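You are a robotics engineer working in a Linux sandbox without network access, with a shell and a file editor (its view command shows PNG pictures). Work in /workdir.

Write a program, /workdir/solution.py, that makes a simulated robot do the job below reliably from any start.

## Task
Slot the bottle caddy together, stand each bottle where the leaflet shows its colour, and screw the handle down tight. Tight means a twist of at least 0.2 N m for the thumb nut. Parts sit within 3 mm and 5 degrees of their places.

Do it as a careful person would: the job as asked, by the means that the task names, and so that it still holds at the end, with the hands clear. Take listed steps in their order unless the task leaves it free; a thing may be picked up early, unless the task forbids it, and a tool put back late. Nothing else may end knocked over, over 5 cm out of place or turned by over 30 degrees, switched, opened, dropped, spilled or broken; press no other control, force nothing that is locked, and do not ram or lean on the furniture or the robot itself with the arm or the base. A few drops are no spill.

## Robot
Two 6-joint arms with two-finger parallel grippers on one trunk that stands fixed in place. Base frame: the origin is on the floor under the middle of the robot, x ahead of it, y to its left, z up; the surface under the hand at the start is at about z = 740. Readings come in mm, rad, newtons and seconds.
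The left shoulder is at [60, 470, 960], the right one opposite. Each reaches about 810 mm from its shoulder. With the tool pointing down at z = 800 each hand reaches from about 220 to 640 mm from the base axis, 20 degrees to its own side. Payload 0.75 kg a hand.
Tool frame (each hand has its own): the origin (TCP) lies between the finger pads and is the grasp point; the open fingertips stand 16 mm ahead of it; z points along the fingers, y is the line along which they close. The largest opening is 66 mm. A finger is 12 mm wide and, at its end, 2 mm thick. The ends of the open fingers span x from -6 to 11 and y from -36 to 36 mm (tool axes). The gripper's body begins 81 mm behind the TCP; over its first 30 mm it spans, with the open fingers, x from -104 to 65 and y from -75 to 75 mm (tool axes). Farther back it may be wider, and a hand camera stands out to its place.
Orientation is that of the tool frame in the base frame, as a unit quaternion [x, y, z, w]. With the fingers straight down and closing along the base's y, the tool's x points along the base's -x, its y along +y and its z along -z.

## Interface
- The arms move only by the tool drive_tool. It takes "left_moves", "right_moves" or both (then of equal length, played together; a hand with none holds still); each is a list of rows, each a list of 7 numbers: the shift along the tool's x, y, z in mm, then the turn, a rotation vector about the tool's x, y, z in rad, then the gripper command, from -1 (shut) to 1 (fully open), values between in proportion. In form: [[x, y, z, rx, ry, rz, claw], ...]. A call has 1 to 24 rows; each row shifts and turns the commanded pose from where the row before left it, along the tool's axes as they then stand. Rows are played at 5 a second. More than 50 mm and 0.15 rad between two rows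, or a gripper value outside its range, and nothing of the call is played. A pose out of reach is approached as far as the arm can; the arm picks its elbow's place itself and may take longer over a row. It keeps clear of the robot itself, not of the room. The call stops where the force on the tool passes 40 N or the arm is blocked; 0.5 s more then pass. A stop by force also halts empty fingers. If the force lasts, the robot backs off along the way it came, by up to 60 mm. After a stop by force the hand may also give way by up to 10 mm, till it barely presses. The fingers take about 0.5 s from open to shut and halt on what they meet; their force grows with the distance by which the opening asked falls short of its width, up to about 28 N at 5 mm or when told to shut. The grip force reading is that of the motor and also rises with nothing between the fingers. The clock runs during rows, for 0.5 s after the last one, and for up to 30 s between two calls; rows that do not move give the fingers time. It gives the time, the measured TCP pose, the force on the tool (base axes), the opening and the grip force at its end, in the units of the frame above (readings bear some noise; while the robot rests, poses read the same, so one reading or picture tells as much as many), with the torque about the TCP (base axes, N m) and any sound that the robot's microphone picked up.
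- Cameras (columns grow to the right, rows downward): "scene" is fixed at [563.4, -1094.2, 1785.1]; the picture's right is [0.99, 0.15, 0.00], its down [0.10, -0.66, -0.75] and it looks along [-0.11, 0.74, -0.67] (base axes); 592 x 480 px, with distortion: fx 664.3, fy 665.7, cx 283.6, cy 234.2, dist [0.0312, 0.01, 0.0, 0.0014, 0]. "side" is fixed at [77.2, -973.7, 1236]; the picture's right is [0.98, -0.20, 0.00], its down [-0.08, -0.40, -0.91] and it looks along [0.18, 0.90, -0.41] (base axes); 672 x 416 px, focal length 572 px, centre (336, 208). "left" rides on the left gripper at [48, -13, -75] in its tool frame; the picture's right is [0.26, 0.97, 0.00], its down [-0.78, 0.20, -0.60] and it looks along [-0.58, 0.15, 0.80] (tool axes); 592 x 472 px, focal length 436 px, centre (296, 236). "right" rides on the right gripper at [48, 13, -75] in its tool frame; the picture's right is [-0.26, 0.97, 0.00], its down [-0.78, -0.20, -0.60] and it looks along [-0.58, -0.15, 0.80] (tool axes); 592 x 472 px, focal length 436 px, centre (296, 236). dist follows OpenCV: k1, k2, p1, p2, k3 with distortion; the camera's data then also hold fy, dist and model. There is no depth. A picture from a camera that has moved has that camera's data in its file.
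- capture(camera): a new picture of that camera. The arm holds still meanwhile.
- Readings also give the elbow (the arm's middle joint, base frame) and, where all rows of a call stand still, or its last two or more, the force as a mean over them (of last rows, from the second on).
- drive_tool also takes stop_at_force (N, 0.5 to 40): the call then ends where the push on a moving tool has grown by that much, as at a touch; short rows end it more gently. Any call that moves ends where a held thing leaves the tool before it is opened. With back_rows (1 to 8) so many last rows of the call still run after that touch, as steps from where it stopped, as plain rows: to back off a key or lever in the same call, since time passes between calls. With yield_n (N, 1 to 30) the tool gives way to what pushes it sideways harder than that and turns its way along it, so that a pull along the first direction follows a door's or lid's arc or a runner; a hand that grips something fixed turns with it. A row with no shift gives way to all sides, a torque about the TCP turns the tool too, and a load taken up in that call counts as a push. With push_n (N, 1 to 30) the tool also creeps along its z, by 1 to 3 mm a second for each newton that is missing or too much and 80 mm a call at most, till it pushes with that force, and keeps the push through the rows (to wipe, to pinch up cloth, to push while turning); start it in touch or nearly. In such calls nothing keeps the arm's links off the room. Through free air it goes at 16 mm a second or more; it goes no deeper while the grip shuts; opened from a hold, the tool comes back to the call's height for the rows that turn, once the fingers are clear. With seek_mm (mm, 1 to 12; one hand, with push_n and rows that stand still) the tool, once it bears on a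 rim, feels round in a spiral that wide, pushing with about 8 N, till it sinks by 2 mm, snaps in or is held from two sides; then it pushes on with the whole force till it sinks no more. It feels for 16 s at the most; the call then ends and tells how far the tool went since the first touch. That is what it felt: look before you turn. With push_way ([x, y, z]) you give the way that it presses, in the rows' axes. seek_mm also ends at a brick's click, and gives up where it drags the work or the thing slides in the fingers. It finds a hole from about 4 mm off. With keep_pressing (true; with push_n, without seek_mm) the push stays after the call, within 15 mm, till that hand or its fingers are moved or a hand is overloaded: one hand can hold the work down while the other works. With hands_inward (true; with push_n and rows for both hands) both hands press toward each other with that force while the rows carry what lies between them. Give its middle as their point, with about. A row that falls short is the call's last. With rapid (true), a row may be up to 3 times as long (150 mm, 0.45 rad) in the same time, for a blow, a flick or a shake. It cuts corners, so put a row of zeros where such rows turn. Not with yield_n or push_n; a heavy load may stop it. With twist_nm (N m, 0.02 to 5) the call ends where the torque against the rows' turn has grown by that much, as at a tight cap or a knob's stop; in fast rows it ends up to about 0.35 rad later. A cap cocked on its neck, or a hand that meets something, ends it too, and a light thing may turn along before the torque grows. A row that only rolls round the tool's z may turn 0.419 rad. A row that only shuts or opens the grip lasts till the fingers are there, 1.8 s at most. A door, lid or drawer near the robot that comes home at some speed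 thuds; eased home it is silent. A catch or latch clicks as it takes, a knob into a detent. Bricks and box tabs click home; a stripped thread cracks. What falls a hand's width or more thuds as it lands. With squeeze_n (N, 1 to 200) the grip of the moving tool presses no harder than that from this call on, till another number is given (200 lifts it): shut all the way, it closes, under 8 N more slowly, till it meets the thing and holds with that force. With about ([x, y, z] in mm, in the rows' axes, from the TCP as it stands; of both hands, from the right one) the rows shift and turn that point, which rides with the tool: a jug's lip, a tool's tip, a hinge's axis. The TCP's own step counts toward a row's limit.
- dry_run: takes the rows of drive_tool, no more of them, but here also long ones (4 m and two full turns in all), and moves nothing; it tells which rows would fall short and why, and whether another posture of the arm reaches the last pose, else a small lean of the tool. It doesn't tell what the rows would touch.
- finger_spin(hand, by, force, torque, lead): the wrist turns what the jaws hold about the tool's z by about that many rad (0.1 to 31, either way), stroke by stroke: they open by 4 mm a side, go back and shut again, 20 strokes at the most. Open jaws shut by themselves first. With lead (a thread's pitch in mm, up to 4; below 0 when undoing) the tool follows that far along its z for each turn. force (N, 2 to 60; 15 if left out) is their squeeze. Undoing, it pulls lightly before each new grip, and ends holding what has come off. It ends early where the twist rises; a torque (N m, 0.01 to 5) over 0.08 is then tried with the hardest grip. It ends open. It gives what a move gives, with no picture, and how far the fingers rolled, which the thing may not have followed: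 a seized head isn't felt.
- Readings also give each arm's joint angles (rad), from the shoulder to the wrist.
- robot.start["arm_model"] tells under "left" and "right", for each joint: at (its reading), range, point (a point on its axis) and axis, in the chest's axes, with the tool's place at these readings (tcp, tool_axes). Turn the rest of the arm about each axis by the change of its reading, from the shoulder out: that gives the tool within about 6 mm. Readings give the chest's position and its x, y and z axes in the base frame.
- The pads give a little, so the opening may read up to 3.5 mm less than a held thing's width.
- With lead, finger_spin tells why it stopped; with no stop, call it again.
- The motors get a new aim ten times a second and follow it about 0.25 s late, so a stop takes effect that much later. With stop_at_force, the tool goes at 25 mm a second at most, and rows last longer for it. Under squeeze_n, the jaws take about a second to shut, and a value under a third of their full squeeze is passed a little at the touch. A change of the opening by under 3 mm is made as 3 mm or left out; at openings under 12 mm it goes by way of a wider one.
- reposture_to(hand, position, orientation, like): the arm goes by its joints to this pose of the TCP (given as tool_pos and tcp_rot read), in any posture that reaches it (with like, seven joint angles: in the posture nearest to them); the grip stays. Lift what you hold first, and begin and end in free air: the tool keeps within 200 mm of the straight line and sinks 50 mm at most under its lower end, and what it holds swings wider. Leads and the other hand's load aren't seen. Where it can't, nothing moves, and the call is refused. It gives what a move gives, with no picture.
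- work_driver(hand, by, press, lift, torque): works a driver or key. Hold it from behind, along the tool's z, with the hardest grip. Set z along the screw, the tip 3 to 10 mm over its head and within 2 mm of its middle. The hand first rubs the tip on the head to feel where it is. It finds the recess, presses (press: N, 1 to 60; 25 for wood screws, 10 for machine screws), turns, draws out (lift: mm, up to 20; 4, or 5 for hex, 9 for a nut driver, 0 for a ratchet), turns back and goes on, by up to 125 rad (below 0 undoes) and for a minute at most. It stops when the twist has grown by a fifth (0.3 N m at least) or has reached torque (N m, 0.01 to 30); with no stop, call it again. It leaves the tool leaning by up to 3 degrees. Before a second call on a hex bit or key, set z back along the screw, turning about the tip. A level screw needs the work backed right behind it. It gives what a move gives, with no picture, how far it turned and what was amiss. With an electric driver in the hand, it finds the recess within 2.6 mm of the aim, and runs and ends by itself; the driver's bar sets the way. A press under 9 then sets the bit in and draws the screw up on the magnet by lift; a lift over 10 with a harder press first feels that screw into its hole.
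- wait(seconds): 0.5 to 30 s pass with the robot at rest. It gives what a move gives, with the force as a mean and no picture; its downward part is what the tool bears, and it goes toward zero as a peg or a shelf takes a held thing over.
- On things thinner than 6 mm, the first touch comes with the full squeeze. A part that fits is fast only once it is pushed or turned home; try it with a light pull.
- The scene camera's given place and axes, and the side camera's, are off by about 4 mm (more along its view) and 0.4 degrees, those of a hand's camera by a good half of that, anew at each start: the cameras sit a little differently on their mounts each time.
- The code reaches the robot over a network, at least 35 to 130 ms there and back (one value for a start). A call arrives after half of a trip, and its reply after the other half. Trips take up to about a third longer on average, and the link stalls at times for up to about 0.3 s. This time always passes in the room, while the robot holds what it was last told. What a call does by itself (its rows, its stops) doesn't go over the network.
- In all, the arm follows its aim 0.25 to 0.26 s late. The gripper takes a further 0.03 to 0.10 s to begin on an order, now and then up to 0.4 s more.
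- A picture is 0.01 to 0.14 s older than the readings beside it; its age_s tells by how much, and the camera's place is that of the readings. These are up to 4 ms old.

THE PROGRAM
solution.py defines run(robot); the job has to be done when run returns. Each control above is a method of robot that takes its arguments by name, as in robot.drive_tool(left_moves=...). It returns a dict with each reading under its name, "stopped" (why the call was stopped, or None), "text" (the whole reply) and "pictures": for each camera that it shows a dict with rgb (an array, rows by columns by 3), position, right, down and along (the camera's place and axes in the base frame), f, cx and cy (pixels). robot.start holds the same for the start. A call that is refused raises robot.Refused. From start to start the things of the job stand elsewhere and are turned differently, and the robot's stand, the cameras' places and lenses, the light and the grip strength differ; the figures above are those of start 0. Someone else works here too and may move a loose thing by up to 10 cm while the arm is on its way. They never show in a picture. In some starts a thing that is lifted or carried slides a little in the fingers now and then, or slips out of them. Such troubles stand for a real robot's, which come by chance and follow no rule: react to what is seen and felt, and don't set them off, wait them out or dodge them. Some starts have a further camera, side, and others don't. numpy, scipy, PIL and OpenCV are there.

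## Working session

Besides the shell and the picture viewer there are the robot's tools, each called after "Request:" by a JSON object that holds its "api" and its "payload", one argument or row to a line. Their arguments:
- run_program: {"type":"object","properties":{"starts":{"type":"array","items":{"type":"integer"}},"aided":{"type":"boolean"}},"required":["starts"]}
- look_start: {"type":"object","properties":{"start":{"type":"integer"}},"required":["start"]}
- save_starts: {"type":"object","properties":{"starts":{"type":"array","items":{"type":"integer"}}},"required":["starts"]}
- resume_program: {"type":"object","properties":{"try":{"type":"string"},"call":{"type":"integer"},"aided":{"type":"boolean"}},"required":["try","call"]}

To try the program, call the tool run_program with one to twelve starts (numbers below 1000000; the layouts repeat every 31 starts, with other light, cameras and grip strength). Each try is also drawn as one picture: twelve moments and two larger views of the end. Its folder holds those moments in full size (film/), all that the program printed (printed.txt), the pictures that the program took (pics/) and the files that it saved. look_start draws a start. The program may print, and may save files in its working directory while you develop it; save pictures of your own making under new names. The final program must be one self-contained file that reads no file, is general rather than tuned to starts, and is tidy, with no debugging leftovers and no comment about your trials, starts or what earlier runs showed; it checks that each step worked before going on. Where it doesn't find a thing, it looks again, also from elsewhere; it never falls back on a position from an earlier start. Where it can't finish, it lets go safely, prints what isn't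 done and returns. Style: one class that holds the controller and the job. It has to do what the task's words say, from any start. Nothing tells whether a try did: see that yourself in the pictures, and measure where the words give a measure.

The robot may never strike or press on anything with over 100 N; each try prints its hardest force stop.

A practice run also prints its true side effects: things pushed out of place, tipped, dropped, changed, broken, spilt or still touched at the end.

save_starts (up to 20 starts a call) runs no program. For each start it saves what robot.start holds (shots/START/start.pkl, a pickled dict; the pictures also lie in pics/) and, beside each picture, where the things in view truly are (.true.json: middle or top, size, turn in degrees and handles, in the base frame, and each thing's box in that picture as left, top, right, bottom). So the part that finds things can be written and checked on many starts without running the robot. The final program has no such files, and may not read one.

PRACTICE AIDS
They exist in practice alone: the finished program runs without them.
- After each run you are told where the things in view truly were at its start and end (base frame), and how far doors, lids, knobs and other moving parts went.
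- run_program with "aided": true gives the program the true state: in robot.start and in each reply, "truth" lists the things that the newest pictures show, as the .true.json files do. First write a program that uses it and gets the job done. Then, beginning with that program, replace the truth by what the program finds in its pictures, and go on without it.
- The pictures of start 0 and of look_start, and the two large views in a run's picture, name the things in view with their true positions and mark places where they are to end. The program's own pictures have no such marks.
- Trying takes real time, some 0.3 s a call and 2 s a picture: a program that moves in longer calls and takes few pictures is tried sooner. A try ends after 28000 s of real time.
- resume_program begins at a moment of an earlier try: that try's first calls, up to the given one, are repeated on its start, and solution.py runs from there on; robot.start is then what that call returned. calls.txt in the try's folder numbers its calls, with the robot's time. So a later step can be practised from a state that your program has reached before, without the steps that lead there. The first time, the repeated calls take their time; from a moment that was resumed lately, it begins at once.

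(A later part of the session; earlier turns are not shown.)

View /workdir/view/a.png

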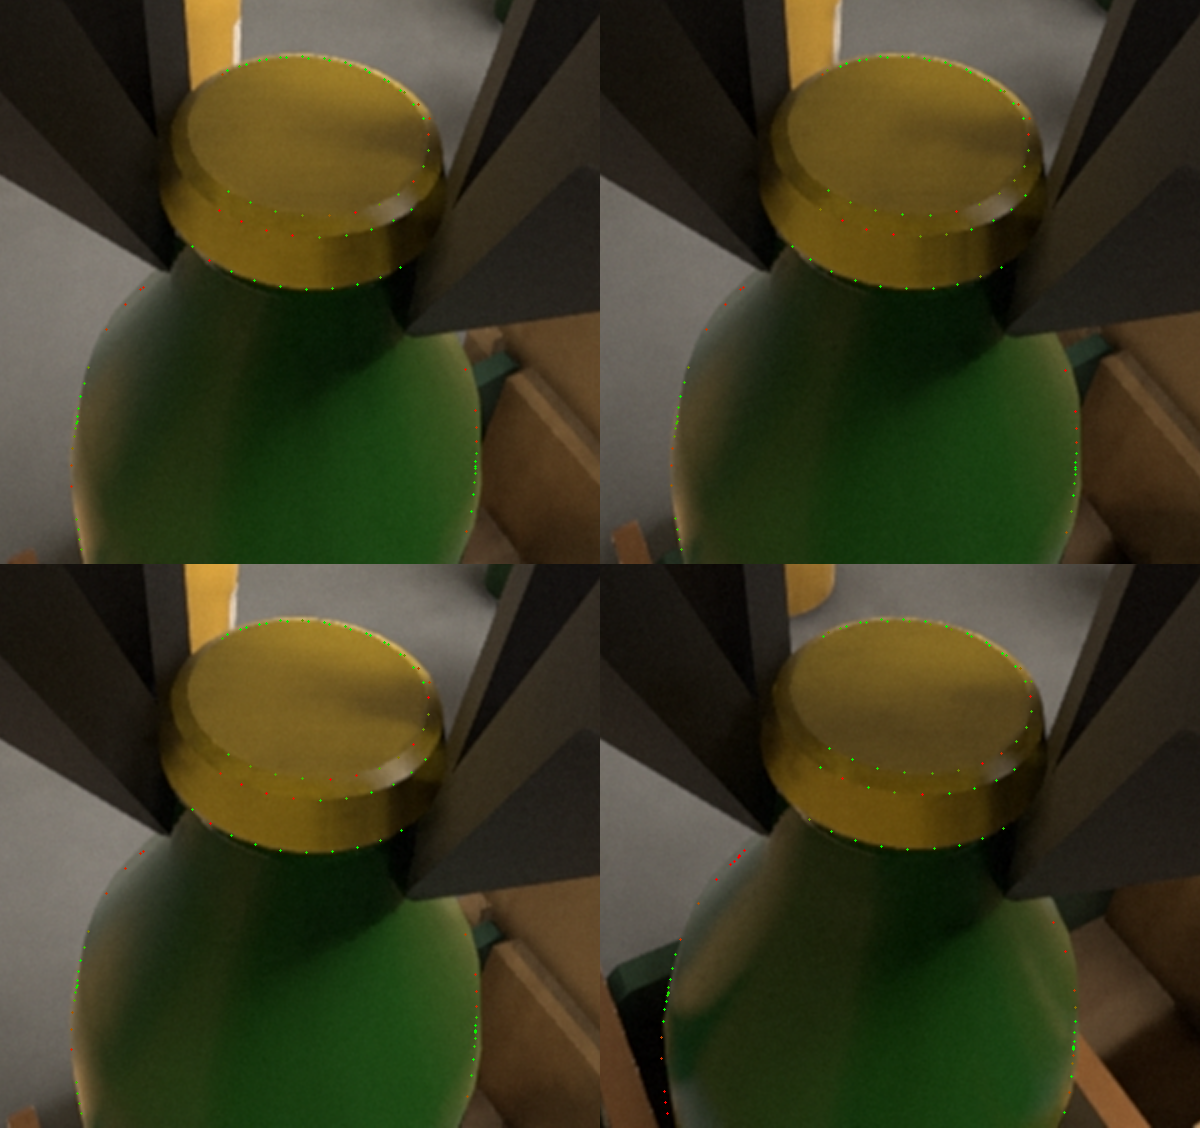

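```bash
cd /workdir; wc -l src/*; cat src/a_geometry.py src/b_shapes.py
```

```text
  165 src/a_geometry.py
  242 src/b_shapes.py
  276 src/c_vision.py
  256 src/d_filter.py
  182 src/e_looking.py
  188 src/f_motion.py
  199 src/g_choosing.py
  234 src/h_job.py
 1742 total
"""Slots the bottle caddy together, fills it as the leaflet shows, and screws the handle down.

The hand cameras match shape models to their pictures. One Kalman filter holds the places of all
things together with the errors of both arms, so that each look improves both. Lengths are in mm.
"""
from functools import cache
from itertools import permutations, product
from types import SimpleNamespace

import cv2
import numpy as np
from numpy.linalg import inv, norm
from scipy.interpolate import PchipInterpolator
from scipy.sparse.csgraph import dijkstra
from scipy.spatial import ConvexHull
from scipy.spatial.transform import Rotation

TABLE = 740.0
HANDS = ("left", "right")
OTHER = {"left": "right", "right": "left"}
SIDE = {"left": 1, "right": -1}
JOINT_SIGNS = {"left": np.array([-1, 1, 1, -1, 1, -1]), "right": np.ones(6)}
UPPER_ARM, ELBOW_BEND, FOREARM, HAND = np.hypot(59.55, 300), np.arctan2(59.55, 300), 300.0, 199.7
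JOINT_LOW = np.array([-2.2, -1.3, 0.42, -2.6, 0.2, -2.96])
JOINT_HIGH = np.array([2.2, 1.17, 2.75, 2.6, 2.14, 2.96])
STIFFNESS = np.array([43.0, 290, 200, 12, 130, 10])
OPENING = 66.0
DEG = np.pi / 180
UP = np.array([0.0, 0, 1])


# ---------------------------------------------------------------- poses and kinematics

def pose(x=0.0, y=0.0, z=0.0, yaw=0.0, pitch=0.0, roll=0.0):
    """The pose at a place, turned about z, then about its own y, then about its own x."""
    (cz, cy, cx), (sz, sy, sx) = np.cos([yaw, pitch, roll]), np.sin([yaw, pitch, roll])
    return np.array([[cz * cy, cz * sy * sx - sz * cx, cz * sy * cx + sz * sx, x],
                     [sz * cy, sz * sy * sx + cz * cx, sz * sy * cx - cz * sx, y],
                     [-sy, cy * sx, cy * cx, z],
                     [0, 0, 0, 1]])


def assemble(turn, place):
    out = np.eye(4)
    out[:3, :3], out[:3, 3] = turn, place
    return out


def step_pose(step):
    """The pose after a shift step[:3] and a turn by the rotation vector step[3:]."""
    return assemble(Rotation.from_rotvec(step[3:]).as_matrix(), step[:3])


def step_between(first, second):
    change = inv(first) @ second
    return np.r_[change[:3, 3], Rotation.from_matrix(change[:3, :3]).as_rotvec()]


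def stride(first, second):
    step = step_between(first, second)
    return max(norm(step[:3]), 300 * norm(step[3:]))


def blend(first, second, part):
    return first @ step_pose(step_between(first, second) * part)


def raised(at, height):
    return pose(z=height) @ at


def carry(at, points):
    return np.asarray(points) @ at[:3, :3].T + at[:3, 3]


def heading(at):
    return np.arctan2(at[1, 0], at[0, 0])


def tilt(at):
    return np.arccos(np.clip(at[2, 2], -1, 1))


def wrap(angle, period=2 * np.pi):
    return (angle + period / 2) % period - period / 2


def unit(vectors):
    return vectors / (norm(vectors, axis=-1, keepdims=True) + 1e-12)


def adjoint(at):
    """Takes a small step in a pose's own axes to a twist about the origin."""
    turn = at[:3, :3]
    return np.block([[turn, np.cross(at[:3, 3], turn.T).T], [np.zeros((3, 3)), turn]])


def pointing(yaw, lean=0.0, roll=0.0):
    """A tool that points down with its camera facing yaw, its fingers leaning that way by lean."""
    return pose(yaw=yaw, pitch=-lean, roll=roll) @ pose(pitch=np.pi)


def shoulder(hand):
    return pose(60, 470 * SIDE[hand], 960)


def links(root, q):
    """The frame at each joint, from the shoulder at root out, and last the tool."""
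    base = root @ pose(yaw=q[0])
    upper = base @ pose(pitch=q[1] + ELBOW_BEND)
    fore = upper @ pose(z=UPPER_ARM, pitch=q[2] - ELBOW_BEND)
    rolled = fore @ pose(z=FOREARM, yaw=q[3])
    wrist = rolled @ pose(pitch=q[4])
    return base, upper, fore, rolled, wrist, wrist @ pose(z=HAND, yaw=q[5])


def forward(root, q):
    return links(root, q)[5]


def joint_twists(root, q):
    frames = links(root, q)
    axes = np.array([frame[:3, axis] for frame, axis in zip(frames, (2, 1, 1, 2, 1, 2))])
    return np.hstack([np.cross([frame[:3, 3] for frame in frames], axes), axes]).T


def inverse(root, tool):
    """Joint angles for a tool pose; beyond reach they stretch the arm toward it."""
    tool = inv(root) @ tool
    wrist = tool[:3, 3] - HAND * tool[:3, 2]
    bend = np.arccos(np.clip((wrist @ wrist - UPPER_ARM ** 2 - FOREARM ** 2) / (2 * UPPER_ARM * FOREARM), -1, 1))
    swing = np.arctan2(wrist[1], wrist[0])
    rise = (np.arctan2(np.hypot(wrist[0], wrist[1]), wrist[2])
            - np.arctan2(FOREARM * np.sin(bend), UPPER_ARM + FOREARM * np.cos(bend)))
    rest = pose(yaw=swing, pitch=rise + bend)[:3, :3].T @ tool[:3, :3]
    return np.array([swing, rise - ELBOW_BEND, bend + ELBOW_BEND, np.arctan2(rest[1, 2], rest[0, 2]),
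                     np.arccos(np.clip(rest[2, 2], -1, 1)), np.arctan2(rest[2, 1], -rest[2, 0])])


def slack(q):
    """How far the joint angles stay inside their working range."""
    return min((q - JOINT_LOW).min(), (JOINT_HIGH - q).min())


def lead(q, way, force=np.zeros(3), load=0.0):
    """How far the joints' commands have to lead for weight, a load's weight, friction and a force of the tool."""
    root = np.eye(4)
    place = forward(root, q)[:3, 3]
    reach, burden = norm(place[:2]), 1 + 0.095 * load
    weight = np.array([0, 0.039 * reach, 9, 0, 0, 0]) * burden
    friction = np.array([1.5, 0.028 * reach * burden, 8, 2, 4, 2.5])
    return (way * friction - weight + joint_twists(root, q).T @ np.r_[force, np.cross(place, force)] / STIFFNESS) / 1000


def outreach(root, at):
    return norm(at[..., :2, 3] - root[:2, 3], axis=-1)


def eased(length):
    """The parts of the way at each row of a move that starts and ends gently, by at most 1 / length a row."""
    count = int(length) + min(3, 1 + int(2 * length))
    speeds = np.minimum(np.minimum(np.arange(1, count + 1), np.arange(count, 0, -1)), 2.5)
    return np.cumsum(speeds) / speeds.sum()


# ---------------------------------------------------------------- shapes

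def prism(outline, axis, low, high):
    outline = np.array(outline, float)
    return np.vstack([np.insert(outline, axis, low, 1), np.insert(outline, axis, high, 1)])


def box(x0, x1, y0, y1, z0, z1):
    return prism([(x0, y0), (x1, y0), (x1, y1), (x0, y1)], 2, z0, z1)


def ring(x, y, radius, z, count):
    angle = np.arange(count) * 2 * np.pi / count
    return np.c_[x + radius * np.cos(angle), y + radius * np.sin(angle), np.full(count, z)]


def facets(corners):
    planes = ConvexHull(corners).equations
    return planes[np.unique(planes.round(4) + 0.0, axis=0, return_index=True)[1]]


def depths(planes, points):
    """Signed distance, never too large, from each point to the nearest of some convex pieces."""
    return (planes[:, :, :3] @ points.T + planes[:, :, 3:]).max(1).min(0)


def solid(pieces=(), turned=(), rims=(), step=3.0, grain=11.0):
    """A shape of convex pieces, turned parts (x, y, profile of radius and height) and sharp rims.

    It holds planes for hiding and clearance, samples of its edges and outlines, and skin points.
    """
    rng = np.random.default_rng(0)
    frusta, outline = [], []
    for x, y, profile in turned:
        for (r0, z0), (r1, z1) in zip(profile, profile[1:]):
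            if z1 > z0:
                frusta.append(np.vstack([ring(x, y, r0, z0, 12), ring(x, y, r1, z1, 12)]))
                count = round(np.hypot(r1 - r0, z1 - z0) / step)
                outline += [(x, y, r0 + (r1 - r0) * part, z0 + (z1 - z0) * part, (r0 - r1) / (z1 - z0))
                            for part in (np.arange(count) + 0.5) / max(count, 1)]
    hulls = [*pieces, *frusta]
    planes = [facets(corners) for corners in hulls]
    points, ways = [np.zeros((0, 3))], [np.zeros((0, 3))]
    for corners, faces in zip(pieces, planes):
        on = np.abs(corners @ faces[:, :3].T + faces[:, 3]) < 1e-4
        for i, j in zip(*np.nonzero(np.triu(on.astype(int) @ on.T >= 2, 1))):
            count = int(norm(corners[j] - corners[i]) / step)
            points.append(corners[i] + np.outer(np.arange(count) + 0.5, corners[j] - corners[i]) / max(count, 1))
            ways.append(np.tile(unit(corners[j] - corners[i]), (count, 1)))
    most = max(map(len, planes))
    planes = np.array([np.resize(faces, (most, 4)) for faces in planes])
    points, ways = np.vstack(points), np.vstack(ways)
    side = unit(np.cross(ways, [0.3, 0.5, 0.81]))
    buried = [depths(planes, points + 0.3 * (side * np.cos(a) + np.cross(ways, side) * np.sin(a))) < 1e-6
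              for a in np.arange(0, 360, 10) * DEG]
    sharp = np.mean(buried, 0) < 0.45
    points, ways = points[sharp], ways[sharp]
    for x, y, radius, z in rims:
        circle = ring(x, y, radius, z, max(12, int(2 * np.pi * radius / step)))
        points, ways = np.vstack([points, circle]), np.vstack([ways, unit(np.cross(UP, circle - [x, y, z]))])
    skin = []
    for corners in hulls:
        triangles = corners[ConvexHull(corners).simplices]
        areas = norm(np.cross(triangles[:, 1] - triangles[:, 0], triangles[:, 2] - triangles[:, 0]), axis=1) / 2
        chosen = np.searchsorted(np.cumsum(areas), np.arange(grain ** 2 / 2, areas.sum(), grain ** 2))
        skin.append(np.einsum("nk,nki->ni", rng.dirichlet([1, 1, 1], len(chosen)), triangles[chosen]))
    corners = np.vstack(hulls)
    middle = (corners.min(0) + corners.max(0)) / 2
    skin = rng.permutation(np.vstack(skin))
    return SimpleNamespace(planes=planes, points=points, ways=ways, outline=np.reshape(outline, (-1, 5)), skin=skin,
                           hulls=hulls, corners=corners, low=corners.min(0), high=corners.max(0), middle=middle,
                           radius=norm(corners - middle, axis=1).max(), paints=[], halo=[], round=not pieces,
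                           feelers=np.vstack([skin, corners, points[::max(1, int(grain / step))]]))


def painted(shape, *paints, halo=()):
    """Adds colour probes, each a paint with the heights between which it lies, and points that lack the first."""
    shape.halo = halo
    for name, low, high in paints:
        points = shape.middle + 0.9 * (shape.skin - shape.middle) if shape.radius < 40 else shape.skin
        shape.paints.append((name, points[(points[:, 2] >= low) & (points[:, 2] <= high)][:60]))
    return shape


FEET, FLOOR, CLEAT_TOP, WALL_TOP, STUD_TOP, STUD_X = 3.3, 11.3, 75.8, 165.0, 188.0, 111.0
CELL, BOARD_HEIGHT, HANDLE_HEIGHT, NUT_HEIGHT = 68.0, 62.0, 14.5, 14.0
STAND_PITCH, STAND_FLOOR = 38.0, 8.0
BOARDS = ("middle", "side", "cross")
BOTTLES = {"cider": "yellow", "bitter": "red", "ginger": "blue"}
ROUND = (*BOTTLES, "nut")
# The caps in the leaflet's view from above, row by row, in the frame of the sheet's lower edge.
DOTS = np.array([(0.5 * up, y, 1 + 0.866 * up) for up in (61, 32) for y in (-99, -128, -157)])


def frame_shape():
    pieces = [box(-117, 117, -82, 82, FEET, FLOOR)]
    gable = [(-82, FLOOR), (82, FLOOR), (82, CLEAT_TOP), (18, WALL_TOP), (-18, WALL_TOP), (-82, CLEAT_TOP)]
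    for end in (-1, 1):
        pieces.append(prism(gable, 0, end * 105, end * 117))
        for side, (a, b) in product((-1, 1), ((3.4, CELL - 3.4), (CELL + 3.4, 82))):
            cleat = np.vstack([box(99, 105, a, b, FLOOR, CLEAT_TOP - 4),
                               box(101.1, 105, a + 2.5, b - 2.5, CLEAT_TOP, CLEAT_TOP)[:4]])
            pieces.append(cleat * [end, side, 1])
    studs = [(end * STUD_X, 0, [(2.9, WALL_TOP), (2.9, STUD_TOP - 4), (2.2, STUD_TOP)]) for end in (-1, 1)]
    return painted(solid(pieces, studs, grain=14), ("wood", 0, WALL_TOP))


def board_shape(kind):
    """A board with its origin under its middle. Cross boards are slotted from below, others from above."""
    cross = kind == "cross"
    half, slots = (81.8, (-CELL, 0, CELL)) if cross else (104.4, (-CELL / 2, CELL / 2))
    cuts = [-half, *(slot + way * 3.65 for slot in slots for way in (-1, 1)), half]
    outlines = [[(a + 2.4, 62), (b - 2.4, 62), (b, 59.3), (b, 30.6), (a, 30.6), (a, 59.3)]
                for a, b in zip(cuts[::2], cuts[1::2])]
    outlines.append([(-half, 30.6), (half, 30.6), (half, 2.6), (half - 2.4, 0), (2.4 - half, 0), (-half, 2.6)])
    pieces = [prism([(x, BOARD_HEIGHT - z if cross else z) for x, z in outline], 1, -3, 3) for outline in outlines]
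    return painted(solid(pieces), ({"cross": "brown", "side": "green", "middle": "wood"}[kind], 40, 60))


def stand_shape():
    ribs = [box(-70, 70, k * STAND_PITCH + side * 3.75, k * STAND_PITCH + side * 9.75, STAND_FLOOR, 22)
            for k in range(-2, 3) for side in (-1, 1)]
    return painted(solid([box(-70, 70, -92, 92, 0, STAND_FLOOR), *ribs], grain=25), ("brown", 4, 23))


def bottle_shape(kind):
    core = [(25.5, 0), (27.8, 4), (28, 88), (24, 101), (14.5, 117), (12, 128), (12, 138.4), (14.9, 138.4),
            (13.4, 143.7), (12, 144.9)]
    rims = [(0, 0, 27.9, 3.4), (0, 0, 15, 138.4), (0, 0, 13.5, 143.8), (0, 0, 12.1, 145)]
    shape, heights = solid([], [(0, 0, core)], rims, 2.4, 9), np.r_[4:86:3, 86:126, 126:137:2]
    glass = PchipInterpolator([4, 84, 92, 98, 104, 110, 116, 122, 128, 137],
                              [27.9, 28.3, 27.2, 26.1, 23, 19.6, 16.2, 14, 13.2, 12.4])
    shape.outline = np.c_[np.zeros((len(heights), 2)), glass(heights), heights, -glass(heights, 1)]
    return painted(shape, (BOTTLES[kind], 139, 146), (kind, 80, 115), halo=ring(0, 0, 27, 141, 12))


@cache
def shape_of(kind):
    if kind in BOTTLES:
        return bottle_shape(kind)
    if kind in BOARDS:
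        return board_shape(kind)
    if kind == "handle":
        holes = [(end * STUD_X, 0, 3.7, z) for end in (-1, 1) for z in (0, HANDLE_HEIGHT)]
        halo = np.array(list(product(range(-110, 111, 44), (-30, 30), [7])))
        return painted(solid([box(-124, 124, -12, 12, 0, HANDLE_HEIGHT)], rims=holes), ("wood", 1, 16), halo=halo)
    if kind == "nut":
        rims = [(0, 0, 12.4, NUT_HEIGHT), (0, 0, 3.1, NUT_HEIGHT), (0, 0, 12.6, 5)]
        shape = solid([], [(0, 0, [(7, 0), (7, 5), (12.9, 5), (12.9, NUT_HEIGHT)])], rims, 1.5, 6)
        return painted(shape, ("brass", 5, 15), halo=ring(0, 0, 26, 9, 12))
    if kind == "leaflet":
        return solid([prism([(0, 0), (150, 263), (153, 261), (3, 0)], 1, -210, 210)], step=6, grain=40)
    if kind == "room":
        housings = [box(-20, 140, side * 390, side * 550, 833, 990) for side in (-1, 1)]
        return solid([box(-200, 175, -800, 800, 500, 835), *housings], step=2000, grain=500)
    if kind == "table":
        return solid([box(0, 1000, -900, 900, 500, TABLE - 4)], step=2000, grain=500)
    if kind == "berth":
        return solid([box(-117, 117, -82, 82, 0, STUD_TOP)], step=200, grain=200)
    return {"frame": frame_shape, "stand": stand_shape}[kind]()


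def joined(parts):
    """One shape of several that have flat faces, each given with its pose."""
    whole = solid([carry(at, hull) for shape, at in parts for hull in shape.hulls], step=4, grain=40)
    whole.paints = [(name, carry(at, points[:20])) for shape, at in parts for name, points in shape.paints]
    return whole


@cache
def finger_shape(side):
    """A finger with its pad in the plane y = 0, and the edges of it that its own camera sees."""
    def section(z, x0, x1, y0, y1):
        return box(x0, x1, side * y0, side * y1, z, z)[:4]
    waist, heel = section(-12, -12, 14, 0, 14), section(-50, -25, 22, 6, 30)
    shape = solid([np.vstack([section(16, -2, 8.5, 0, 2.5), waist]), np.vstack([waist, heel]),
                   np.vstack([heel, section(-81, -18, 18, 8, 30)])], step=8, grain=12)
    lines = [((8.554, 2.94, 14), (15.853, 18.403, -22), 24), ((-2.246, 0.109, 14), (-17.305, 4.27, -28), 24),
             ((4, -0.087, 15.857), (-3, -0.029, 15.62), 6)]
    shape.marks = np.vstack([np.linspace(a, b, count) for a, b, count in lines]) * [1, side, 1]
    shape.mark_ways = unit(np.vstack([[np.subtract(b, a)] * count for a, b, count in lines]) * [1, side, 1])
    return shape


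@cache
def arm_shapes(hand):
    """Upper arm, forearm, wrist and gripper body, in the frames that links() gives."""
    y = -13 * SIDE[hand]
    gripper = [box(-20, 18, -75, 75, -102, -76), box(-26, 22, -26, 26, -150, -102),
               box(-106, -26, -25, 25, -142, -94), box(18, 65, y - 12, y + 12, -94, -71)]
    return [solid(pieces, step=grain, grain=grain) for pieces, grain in (
        ([box(-70, 30, -35, 35, 0, 330)], 60), ([box(-25, 25, -35, 35, -25, 300)], 30),
        ([box(-28, 28, -32, 32, -25, 50)], 20), (gripper, 14))]


def arm_parts(hand, root, q, width):
    """The shapes of an arm with their poses, the two fingers and the gripper's body last."""
    frames, shapes = links(root, q), arm_shapes(hand)
    fingers = [(finger_shape(side), frames[5] @ pose(y=side * width / 2)) for side in (-1, 1)]
    return [*zip(shapes, (frames[1], frames[2], frames[4])), *fingers, (shapes[3], frames[5])]


def hides(shape, points, eye, margin=-0.08):
    """Which points the shape hides from the eye, all given in the shape's own frame."""
    ray = eye - points
    along = np.clip(((shape.middle - points) * ray).sum(1) / (ray * ray).sum(1), 0, 1)
    hidden = norm(points + along[:, None] * ray - shape.middle, axis=1) < shape.radius + 2
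    if hidden.any():
        near = shape.planes[:, :, :3] @ points[hidden].T + shape.planes[:, :, 3:] - margin
        far = (shape.planes[:, :, :3] @ eye + shape.planes[:, :, 3] - margin)[:, :, None]
        crossing = near / (near - far + 1e-12)
        enter = np.where(near > 0, np.where(far > 0, 2, crossing), 0).max(1)
        leave = np.where((far > 0) & (near <= 0), crossing, 1).min(1)
        hidden[hidden] = (enter < leave).any(0)
    return hidden


def distance(shape, at, points, enough):
    """The least distance from points to a shape at a pose, up to enough."""
    local = (points - at[:3, 3]) @ at[:3, :3]
    bounds = np.maximum(shape.low - local, local - shape.high).max(1)
    close = bounds < max(enough, 0)
    return min(enough, np.maximum(depths(shape.planes, local[close]), bounds[close]).min()) if close.any() else enough


def clearance(parts, obstacles, enough=50.0):
    """The least distance, up to enough, from parts (shape, pose) to obstacles (shape, pose, allowance)."""
    middles = np.array([carry(at, shape.middle) for shape, at in parts])
    radii = np.array([shape.radius for shape, _ in parts])
    feelers = [carry(at, shape.feelers) for shape, at in parts]
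    least = enough
    for shape, at, allowance in obstacles:
        local = (middles - at[:3, 3]) @ at[:3, :3]
        gaps = norm(np.maximum(np.maximum(shape.low - local, local - shape.high), 0), axis=1) - radii
        for index in np.nonzero(gaps - allowance < least)[0]:
            gap = distance(shape, at, feelers[index], least + allowance)
            if gap < 20:
                gap = distance(*parts[index], carry(at, shape.corners), gap)
            least = gap - allowance
    return least
```

```bash
cd /workdir; cat src/c_vision.py
```

```text
# ---------------------------------------------------------------- matching shapes to pictures

# Each paint's hue, the spread of that, and its least and most saturation, with the table taken as grey.
PAINTS = {"wood": (-0.98, 0.07, 0.27, 0.62), "brown": (-0.91, 0.12, 0.35, 1.0), "green": (-2.5, 0.35, 0.22, 0.55),
          "brass": (-1.23, 0.08, 0.5, 1.1), "red": (-0.08, 0.12, 0.5, 1.5), "yellow": (-1.43, 0.06, 0.55, 1.5),
          "blue": (2.05, 0.18, 0.35, 1.1), "cider": (-2.18, 0.16, 0.5, 1.5), "bitter": (-0.58, 0.2, 0.28, 1.1),
          "ginger": (-1.25, 0.07, 0.6, 1.1)}
HUES, SATURATIONS, BINS = np.linspace(-np.pi, np.pi, 600), np.linspace(-2.4, 1.2, 100), 8


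def project(view, points):
    return points[..., :2] / np.maximum(points[..., 2:], 1) * view.focal + view.centre


def lookup(image, pixels, layer=0):
    """Values at the nearest pixels; the border stands in for all that lies beyond it."""
    rows, columns = image.shape[-2:]
    column, row = (np.clip(pixels[..., k] + 0.5, 0, size - 1).astype(np.int32) for k, size in enumerate((columns, rows)))
    return image.take((row + layer * rows) * columns + column)


def finger_mask(view, mount, width):
    """The pixels that the hand's own fingers cover, and the picture's border."""
    rows, columns = view.size
    grid = np.stack(np.meshgrid(np.arange(2, columns, 4), np.arange(2, rows, 4)), -1)
    rays = np.c_[(grid.reshape(-1, 2) - view.centre) / view.focal, np.ones(grid.size // 2)] * 200
    covered = False
    for side in (-1, 1):
        eye = pose(y=-side * width / 2) @ mount
        covered = covered | hides(finger_shape(side), carry(eye, rays), eye[:3, 3], 0.9)
    mask = cv2.resize(covered.reshape(grid.shape[:2]).astype(np.uint8), (columns, rows), interpolation=cv2.INTER_NEAREST)
    mask[:4] = mask[-4:] = mask[:, :4] = mask[:, -4:] = 1
    return mask > 0


def develop(view, rgb):
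    """Adds to a view its tones, colours, and the quarter pixels to the nearest edge of each direction."""
    view.tone = cv2.GaussianBlur(np.sqrt(rgb.astype(np.float32) + 4) * 16, (0, 0), 0.7)
    smooth = cv2.GaussianBlur(view.tone, (0, 0), 0.8)
    dx, dy = cv2.Sobel(smooth, -1, 1, 0) / 8, cv2.Sobel(smooth, -1, 0, 1) / 8
    xx, yy, xy = (dx * dx).sum(2), (dy * dy).sum(2), (dx * dy).sum(2)
    angle, strength = np.arctan2(2 * xy, xx - yy) / 2, np.sqrt((xx + yy + np.hypot(xx - yy, 2 * xy)) / 2)
    view.faint = max(1.2, 2.5 * float(np.median(strength)))
    slopes = [(50 * strength * part(angle)).astype(np.int16) for part in (np.cos, np.sin)]
    edges = cv2.Canny(*slopes, 50 * view.faint, 100 * view.faint, L2gradient=True) > 0
    blanks = [~edges | (np.abs(wrap(angle - k * np.pi / BINS, np.pi)) > 0.33) for k in range(BINS)]
    view.distance = np.array([cv2.convertScaleAbs(cv2.distanceTransform(blank.astype(np.uint8), cv2.DIST_L2, 3), alpha=4)
                              for blank in blanks])
    logs = np.log(cv2.GaussianBlur(rgb.astype(np.float32), (0, 0), 1.0) + 4)
    view.chroma, view.lit = (logs[..., ::2] - logs[..., 1:2]).astype(np.float16), np.abs(logs[..., 1] - 4.7) < 0.7


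def table_cast(views):
    """The chroma that the grey table has in one camera's pictures."""
    chroma = np.vstack([view.chroma[~view.mask & view.lit][::20] for view in views])
    cast, chroma = np.zeros(2), chroma.astype(float)
    for radius in (0.3, 0.15, 0.08, 0.05, 0.04):
        cast = np.median(chroma[norm(chroma - cast, axis=1) < radius], 0)
    return cast


def tint(view, cast):
    """Gives each pixel its place in the tables of likeness."""
    red, blue = np.moveaxis(view.chroma - cast, 2, 0)
    hue, saturation = np.searchsorted(HUES[1:], np.arctan2(blue, red)), np.log(np.hypot(red, blue) + 1e-3)
    view.colour = (hue * len(SATURATIONS) + np.searchsorted(SATURATIONS[1:], saturation)).astype(np.uint16)


@cache
def likeness(paint):
    """How much each colour looks like a paint, from 0 to 1."""
    hue, spread, pale, deep = PAINTS[paint]
    off = (SATURATIONS - SATURATIONS.clip(np.log(pale), np.log(deep))) / 0.2
    return np.exp(-0.5 * (off ** 2 + ((wrap(HUES[:, None] - hue) / spread) ** 2 - 1.5).clip(0))).ravel()


def in_sight(view, points, at, blockers):
    """Which points of a thing at a pose (camera frame, as are the blockers') the view can show."""
    points = carry(at, points)
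    seen = (points[:, 2] > 20) & ~lookup(view.mask, project(view, points))
    for shape, other, margin in blockers:
        if seen.any():
            back = inv(other)
            seen[seen] = ~hides(shape, carry(back, points[seen]), back[:3, 3], margin)
    return seen


def edge_samples(view, shape, at, blockers):
    """The visible points of a shape's edges, each with the normal of its plane through the eye."""
    eye = inv(at)[:3, 3]
    points, normals = [shape.points], [unit(np.cross(shape.ways, shape.points - eye))]
    x, y, radius, z, slope = shape.outline.T
    cosine = (radius + slope * (z - eye[2])) / np.hypot(eye[0] - x, eye[1] - y)
    for side in (-1, 1):
        angle = np.arctan2(eye[1] - y, eye[0] - x) + side * np.arccos(np.clip(cosine, -1, 1))
        grazed = np.abs(cosine) < 0.97
        points.append(np.c_[x + radius * np.cos(angle), y + radius * np.sin(angle), z][grazed])
        normals.append(unit(np.c_[np.cos(angle), np.sin(angle), slope])[grazed])
    points, normals = np.vstack(points), np.vstack(normals)
    seen = in_sight(view, points, at, [*blockers, (shape, at, -0.08)])
    return points[seen], normals[seen]


def in_picture(view, points, normals, at):
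    """Pixels and picture normals of edge samples, and how a step of the thing moves them along those."""
    placed, across = carry(at, points), (normals @ at[:3, :3].T)[:, :2]
    gain = view.focal / (np.maximum(placed[:, 2], 1) * (norm(across, axis=1) + 1e-6))
    return project(view, placed), unit(across), np.c_[normals, np.cross(points, normals)] * gain[:, None]


def nearest_edges(view, pixels, across, span):
    """The offset along each normal to the best edge within span, and the trust it deserves."""
    offsets = np.arange(-span - 1, span + 1.1, 0.5)
    profile = 0
    for shift in (-2, 0, 2):
        at = pixels[:, None] + across[:, None] * offsets[:, None] + shift * (across[:, None, ::-1] * [1, -1])
        profile = profile + cv2.remap(view.tone, at.astype(np.float32), None, cv2.INTER_LINEAR,
                                      borderMode=cv2.BORDER_REPLICATE) / 3
    slope, offsets = norm(profile[:, 2:] - profile[:, :-2], axis=2), offsets[1:-1]
    peak = (slope[:, 1:-1] > slope[:, :-2]) & (slope[:, 1:-1] >= slope[:, 2:])
    merit = peak * np.minimum(slope[:, 1:-1], 8 * view.faint) * np.exp(-0.5 * (offsets[1:-1] / (0.6 * span)) ** 2)
    row, best = np.arange(len(pixels)), merit.argmax(1) + 1
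    before, top, after = (slope[row, best + k] for k in (-1, 0, 1))
    offset = offsets[best] + 0.5 * np.clip(0.5 * (before - after) / (before - 2 * top + after - 1e-6), -1, 1)
    return offset, np.clip((top / view.faint - 1) / 1.5, 0, 1) * (merit.max(1) > 0)


def moved_pixels(view, points, at, steps):
    """The pixels of some points after each of many steps from a pose."""
    moves = np.concatenate([at[:3, :3] @ Rotation.from_rotvec(steps[:, 3:]).as_matrix(), carry(at, steps[:, :3])[..., None]], 2)
    x, y, z = moves.swapaxes(0, 1).astype(np.float32) @ np.c_[points, np.ones(len(points))].T.astype(np.float32)
    scale = np.float32(view.focal) / np.maximum(z, 1)
    return np.moveaxis([x * scale + np.float32(view.centre[0]), y * scale + np.float32(view.centre[1])], 0, -1)


def paint_scores(view, paints, at, steps):
    """How well the colours fit after each step: the mean over the paints that are in sight."""
    scores = []
    for name, points in paints:
        pixels = moved_pixels(view, points, at, steps)
        free = ~lookup(view.mask, pixels)
        doubt = 1 + 0.1 * len(points)
        scores.append(((likeness(name)[lookup(view.colour, pixels)] * free).sum(1) + 0.3 * doubt) / (free.sum(1) + doubt))
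    return np.mean(scores, 0) if scores else np.full(len(steps), 0.6)


def rough_steps(view, points, normals, paints, at, spread, rng):
    """A few steps from the expected pose, as far as its spread allows, that bring it onto edges."""
    some = rng.permutation(len(points))[:140]
    _, across, gain = in_picture(view, points[some], normals[some], at)
    bins = np.round(np.arctan2(across[:, 1], across[:, 0]) * BINS / np.pi).astype(np.int32) % BINS
    root = np.linalg.cholesky(spread)
    power, axes = np.linalg.eigh((gain @ root).T @ (gain @ root) / len(some))
    power, root = np.maximum(power, 0), root @ axes
    if power.sum() < 0.5:
        return [np.zeros(6)]
    scale = np.clip(np.sqrt(power.max()) / 3, 1.5, 8)
    cloud = rng.normal(size=(int(min(12000, 60 * np.sqrt(1 + 4 * power / scale ** 2).prod())), 6)) * 1.3
    while True:
        steps = cloud @ root.T
        closeness = (1 / (1 + (np.arange(256) / 4 / scale) ** 2)).astype(np.float32)
        score = (closeness[lookup(view.distance, moved_pixels(view, points[some], at, steps), bins)].mean(1)
                 + 0.5 * paint_scores(view, paints, at, steps) - 0.004 * (cloud ** 2).sum(1))
        best = []
        for candidate in cloud[np.argsort(-score)[:300]]:
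            if len(best) < 12 and all(power @ (candidate - kept) ** 2 > scale ** 2 for kept in best):
                best.append(candidate)
        if scale < 1.1:
            return [root @ candidate for candidate in best[:3]]
        scatter = rng.normal(size=(90, len(best), 6)) * 0.5 / np.sqrt(1 + power / scale ** 2)
        cloud, scale = np.vstack([best, (best + scatter).reshape(-1, 6)]), scale * 0.7


def model_noise(points):
    """The covariance of a match's error that comes from the shape being a little off at these points."""
    gain, extent = adjoint(pose(*points.mean(0))), norm(points.std(0))
    return gain @ np.diag(np.repeat([0.15, max(0.0012, 0.2 / extent)], 3) ** 2) @ gain.T


def refine(view, sampler, at, spread, step):
    """Draws a pose onto the edges near it. Gives the step, what the picture says of it, and the fit."""
    prior = inv(spread)
    for span in (3, 2.5, 2, 2):
        if span != 2.5:
            points, normals = sampler(at @ step_pose(step))
        if len(points) < 12:
            return None
        pixels, across, _ = in_picture(view, points, normals, at @ step_pose(step))
        offset, trust = nearest_edges(view, pixels, across, span)
        found = pixels + across * offset[:, None]
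        blur = np.hypot(1, 0.25 * view.focal / carry(at @ step_pose(step), points)[:, 2])
        for _ in range(3):
            pixels, _, gain = in_picture(view, points, normals, at @ step_pose(step))
            miss, gain = ((found - pixels) * across).sum(1) / blur, gain / blur[:, None]
            weight = trust / (1 + (miss / (0.3 * span)) ** 2)
            information, pull = gain.T @ (gain * weight[:, None]), gain.T @ (weight * miss)
            evidence = pull + information @ step
            step = np.linalg.solve(information + prior, evidence)
    return SimpleNamespace(step=step, information=information, evidence=evidence, fit=weight.mean(), count=len(points),
                           surprise=step @ prior @ step, noise=model_noise(points), pixels=pixels, weight=weight)


def match(view, shape, at, spread, blockers, rng, sampler=None):
    """The best match of a shape near a pose in the camera's frame, or None if it is out of sight."""
    sampler = sampler or (lambda placed: edge_samples(view, shape, placed, blockers))
    spread = spread + np.diag([1e-4] * 3 + [1e-8] * 3)
    points, normals = sampler(at)
    if len(points) < 16:
        return None
    paints = [(name, probes[in_sight(view, probes, at, blockers)]) for name, probes in shape.paints]
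    paints = [(name, probes) for name, probes in paints if len(probes) > 2]
    results = [refine(view, sampler, at, spread, step)
               for step in rough_steps(view, points, normals, paints, at, spread, rng)]
    results = [result for result in results if result]
    for result in results:
        result.colour = paint_scores(view, paints, at, result.step[None])[0]
        result.merit = result.fit + 0.5 * result.colour - 0.004 * result.surprise
    return max(results, key=lambda result: result.merit, default=None)


def on_level(view, camera, pixels, heights):
    """Where the rays through some pixels meet given heights."""
    rays = np.c_[(pixels - view.centre) / view.focal, np.ones(len(pixels))] @ camera[:3, :3].T
    return camera[:3, 3] + rays * ((heights - camera[2, 3]) / np.minimum(rays[:, 2], -0.01))[:, None]


def unclaimed(view, camera, scenery):
    """A view with all that is already known masked out."""
    mask = np.zeros(view.size, np.uint8)
    for shape, at, _ in scenery:
        for hull in shape.hulls:
            corners = carry(inv(camera) @ at, hull)
            if corners[:, 2].min() > 10:
                cv2.fillConvexPoly(mask, cv2.convexHull(project(view, corners).astype(np.int32)), 1)
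    return SimpleNamespace(**{**vars(view), "mask": view.mask | (cv2.dilate(mask, np.ones((7, 7))) > 0)})


def guesses(view, camera, shape, rng, count=3000):
    """A few upright poses on the table at which a shape's colours fit the picture, each with a score."""
    paint, probes = shape.paints[0]
    pixels = np.argwhere((likeness(paint) > 0.5)[view.colour] & ~view.mask)[:, ::-1]
    if len(pixels) < 20:
        return []
    probes, steps = rng.choice(probes, count), np.zeros((count, 6))
    steps[:, 5] = 0 if shape.round else rng.uniform(-np.pi, np.pi, count)
    steps[:, :3] = (on_level(view, camera, rng.choice(pixels, count), TABLE + probes[:, 2])
                    - Rotation.from_rotvec(steps[:, 3:]).apply(probes))
    steps = steps[(np.abs(steps[:, :2] - [490, 0]) < [320, 680]).all(1)]
    scores = paint_scores(view, shape.paints, inv(camera), steps)
    if len(shape.halo):
        scores -= 0.6 * paint_scores(view, [(paint, shape.halo)], inv(camera), steps)
    found = []
    while len(found) < 4 and scores.max(initial=0) > 0.35:
        best = steps[scores.argmax()]
        found.append((scores.max(), step_pose(best)))
        scores[np.hypot(norm((steps - best)[:, :2], axis=1), 120 * wrap(steps[:, 5] - best[5], np.pi)) < 40] = 0
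    return found


def leaflet_dots(view, camera):
    """The leaflet's pose and the paints of the six caps in its view from above, if they show."""
    paints, centres = [], []
    for paint in BOTTLES.values():
        _, _, stats, middles = cv2.connectedComponentsWithStats((likeness(paint) > 0.4)[view.colour].astype(np.uint8))
        dots = (stats[:, 4] > 20) & (stats[:, 4] < 900) & (stats[:, 4] > 0.5 * stats[:, 2] * stats[:, 3])
        paints, centres = paints + [paint] * dots.sum(), centres + list(middles[dots])
    centres = np.reshape(centres, (-1, 2))
    for left, right in permutations(on_level(view, camera, centres, TABLE + DOTS[0, 2]), 2):
        if abs(norm(left - right) - norm(DOTS[0] - DOTS[2])) < 6 and left[1] > right[1]:
            at = pose(*(left + right) / 2, np.arctan2(right[0] - left[0], left[1] - right[1])) @ pose(*-DOTS[1])
            pixels = project(view, carry(inv(camera) @ at, DOTS))
            gaps = norm(pixels[:, None] - centres, axis=2)
            shown = [paints[index] for index in gaps.argmin(1)]
            if gaps.min(1).max() < 0.2 * norm(pixels[0] - pixels[1]) and all(shown.count(p) == 2 for p in shown):
                return at, shown
    return None
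```

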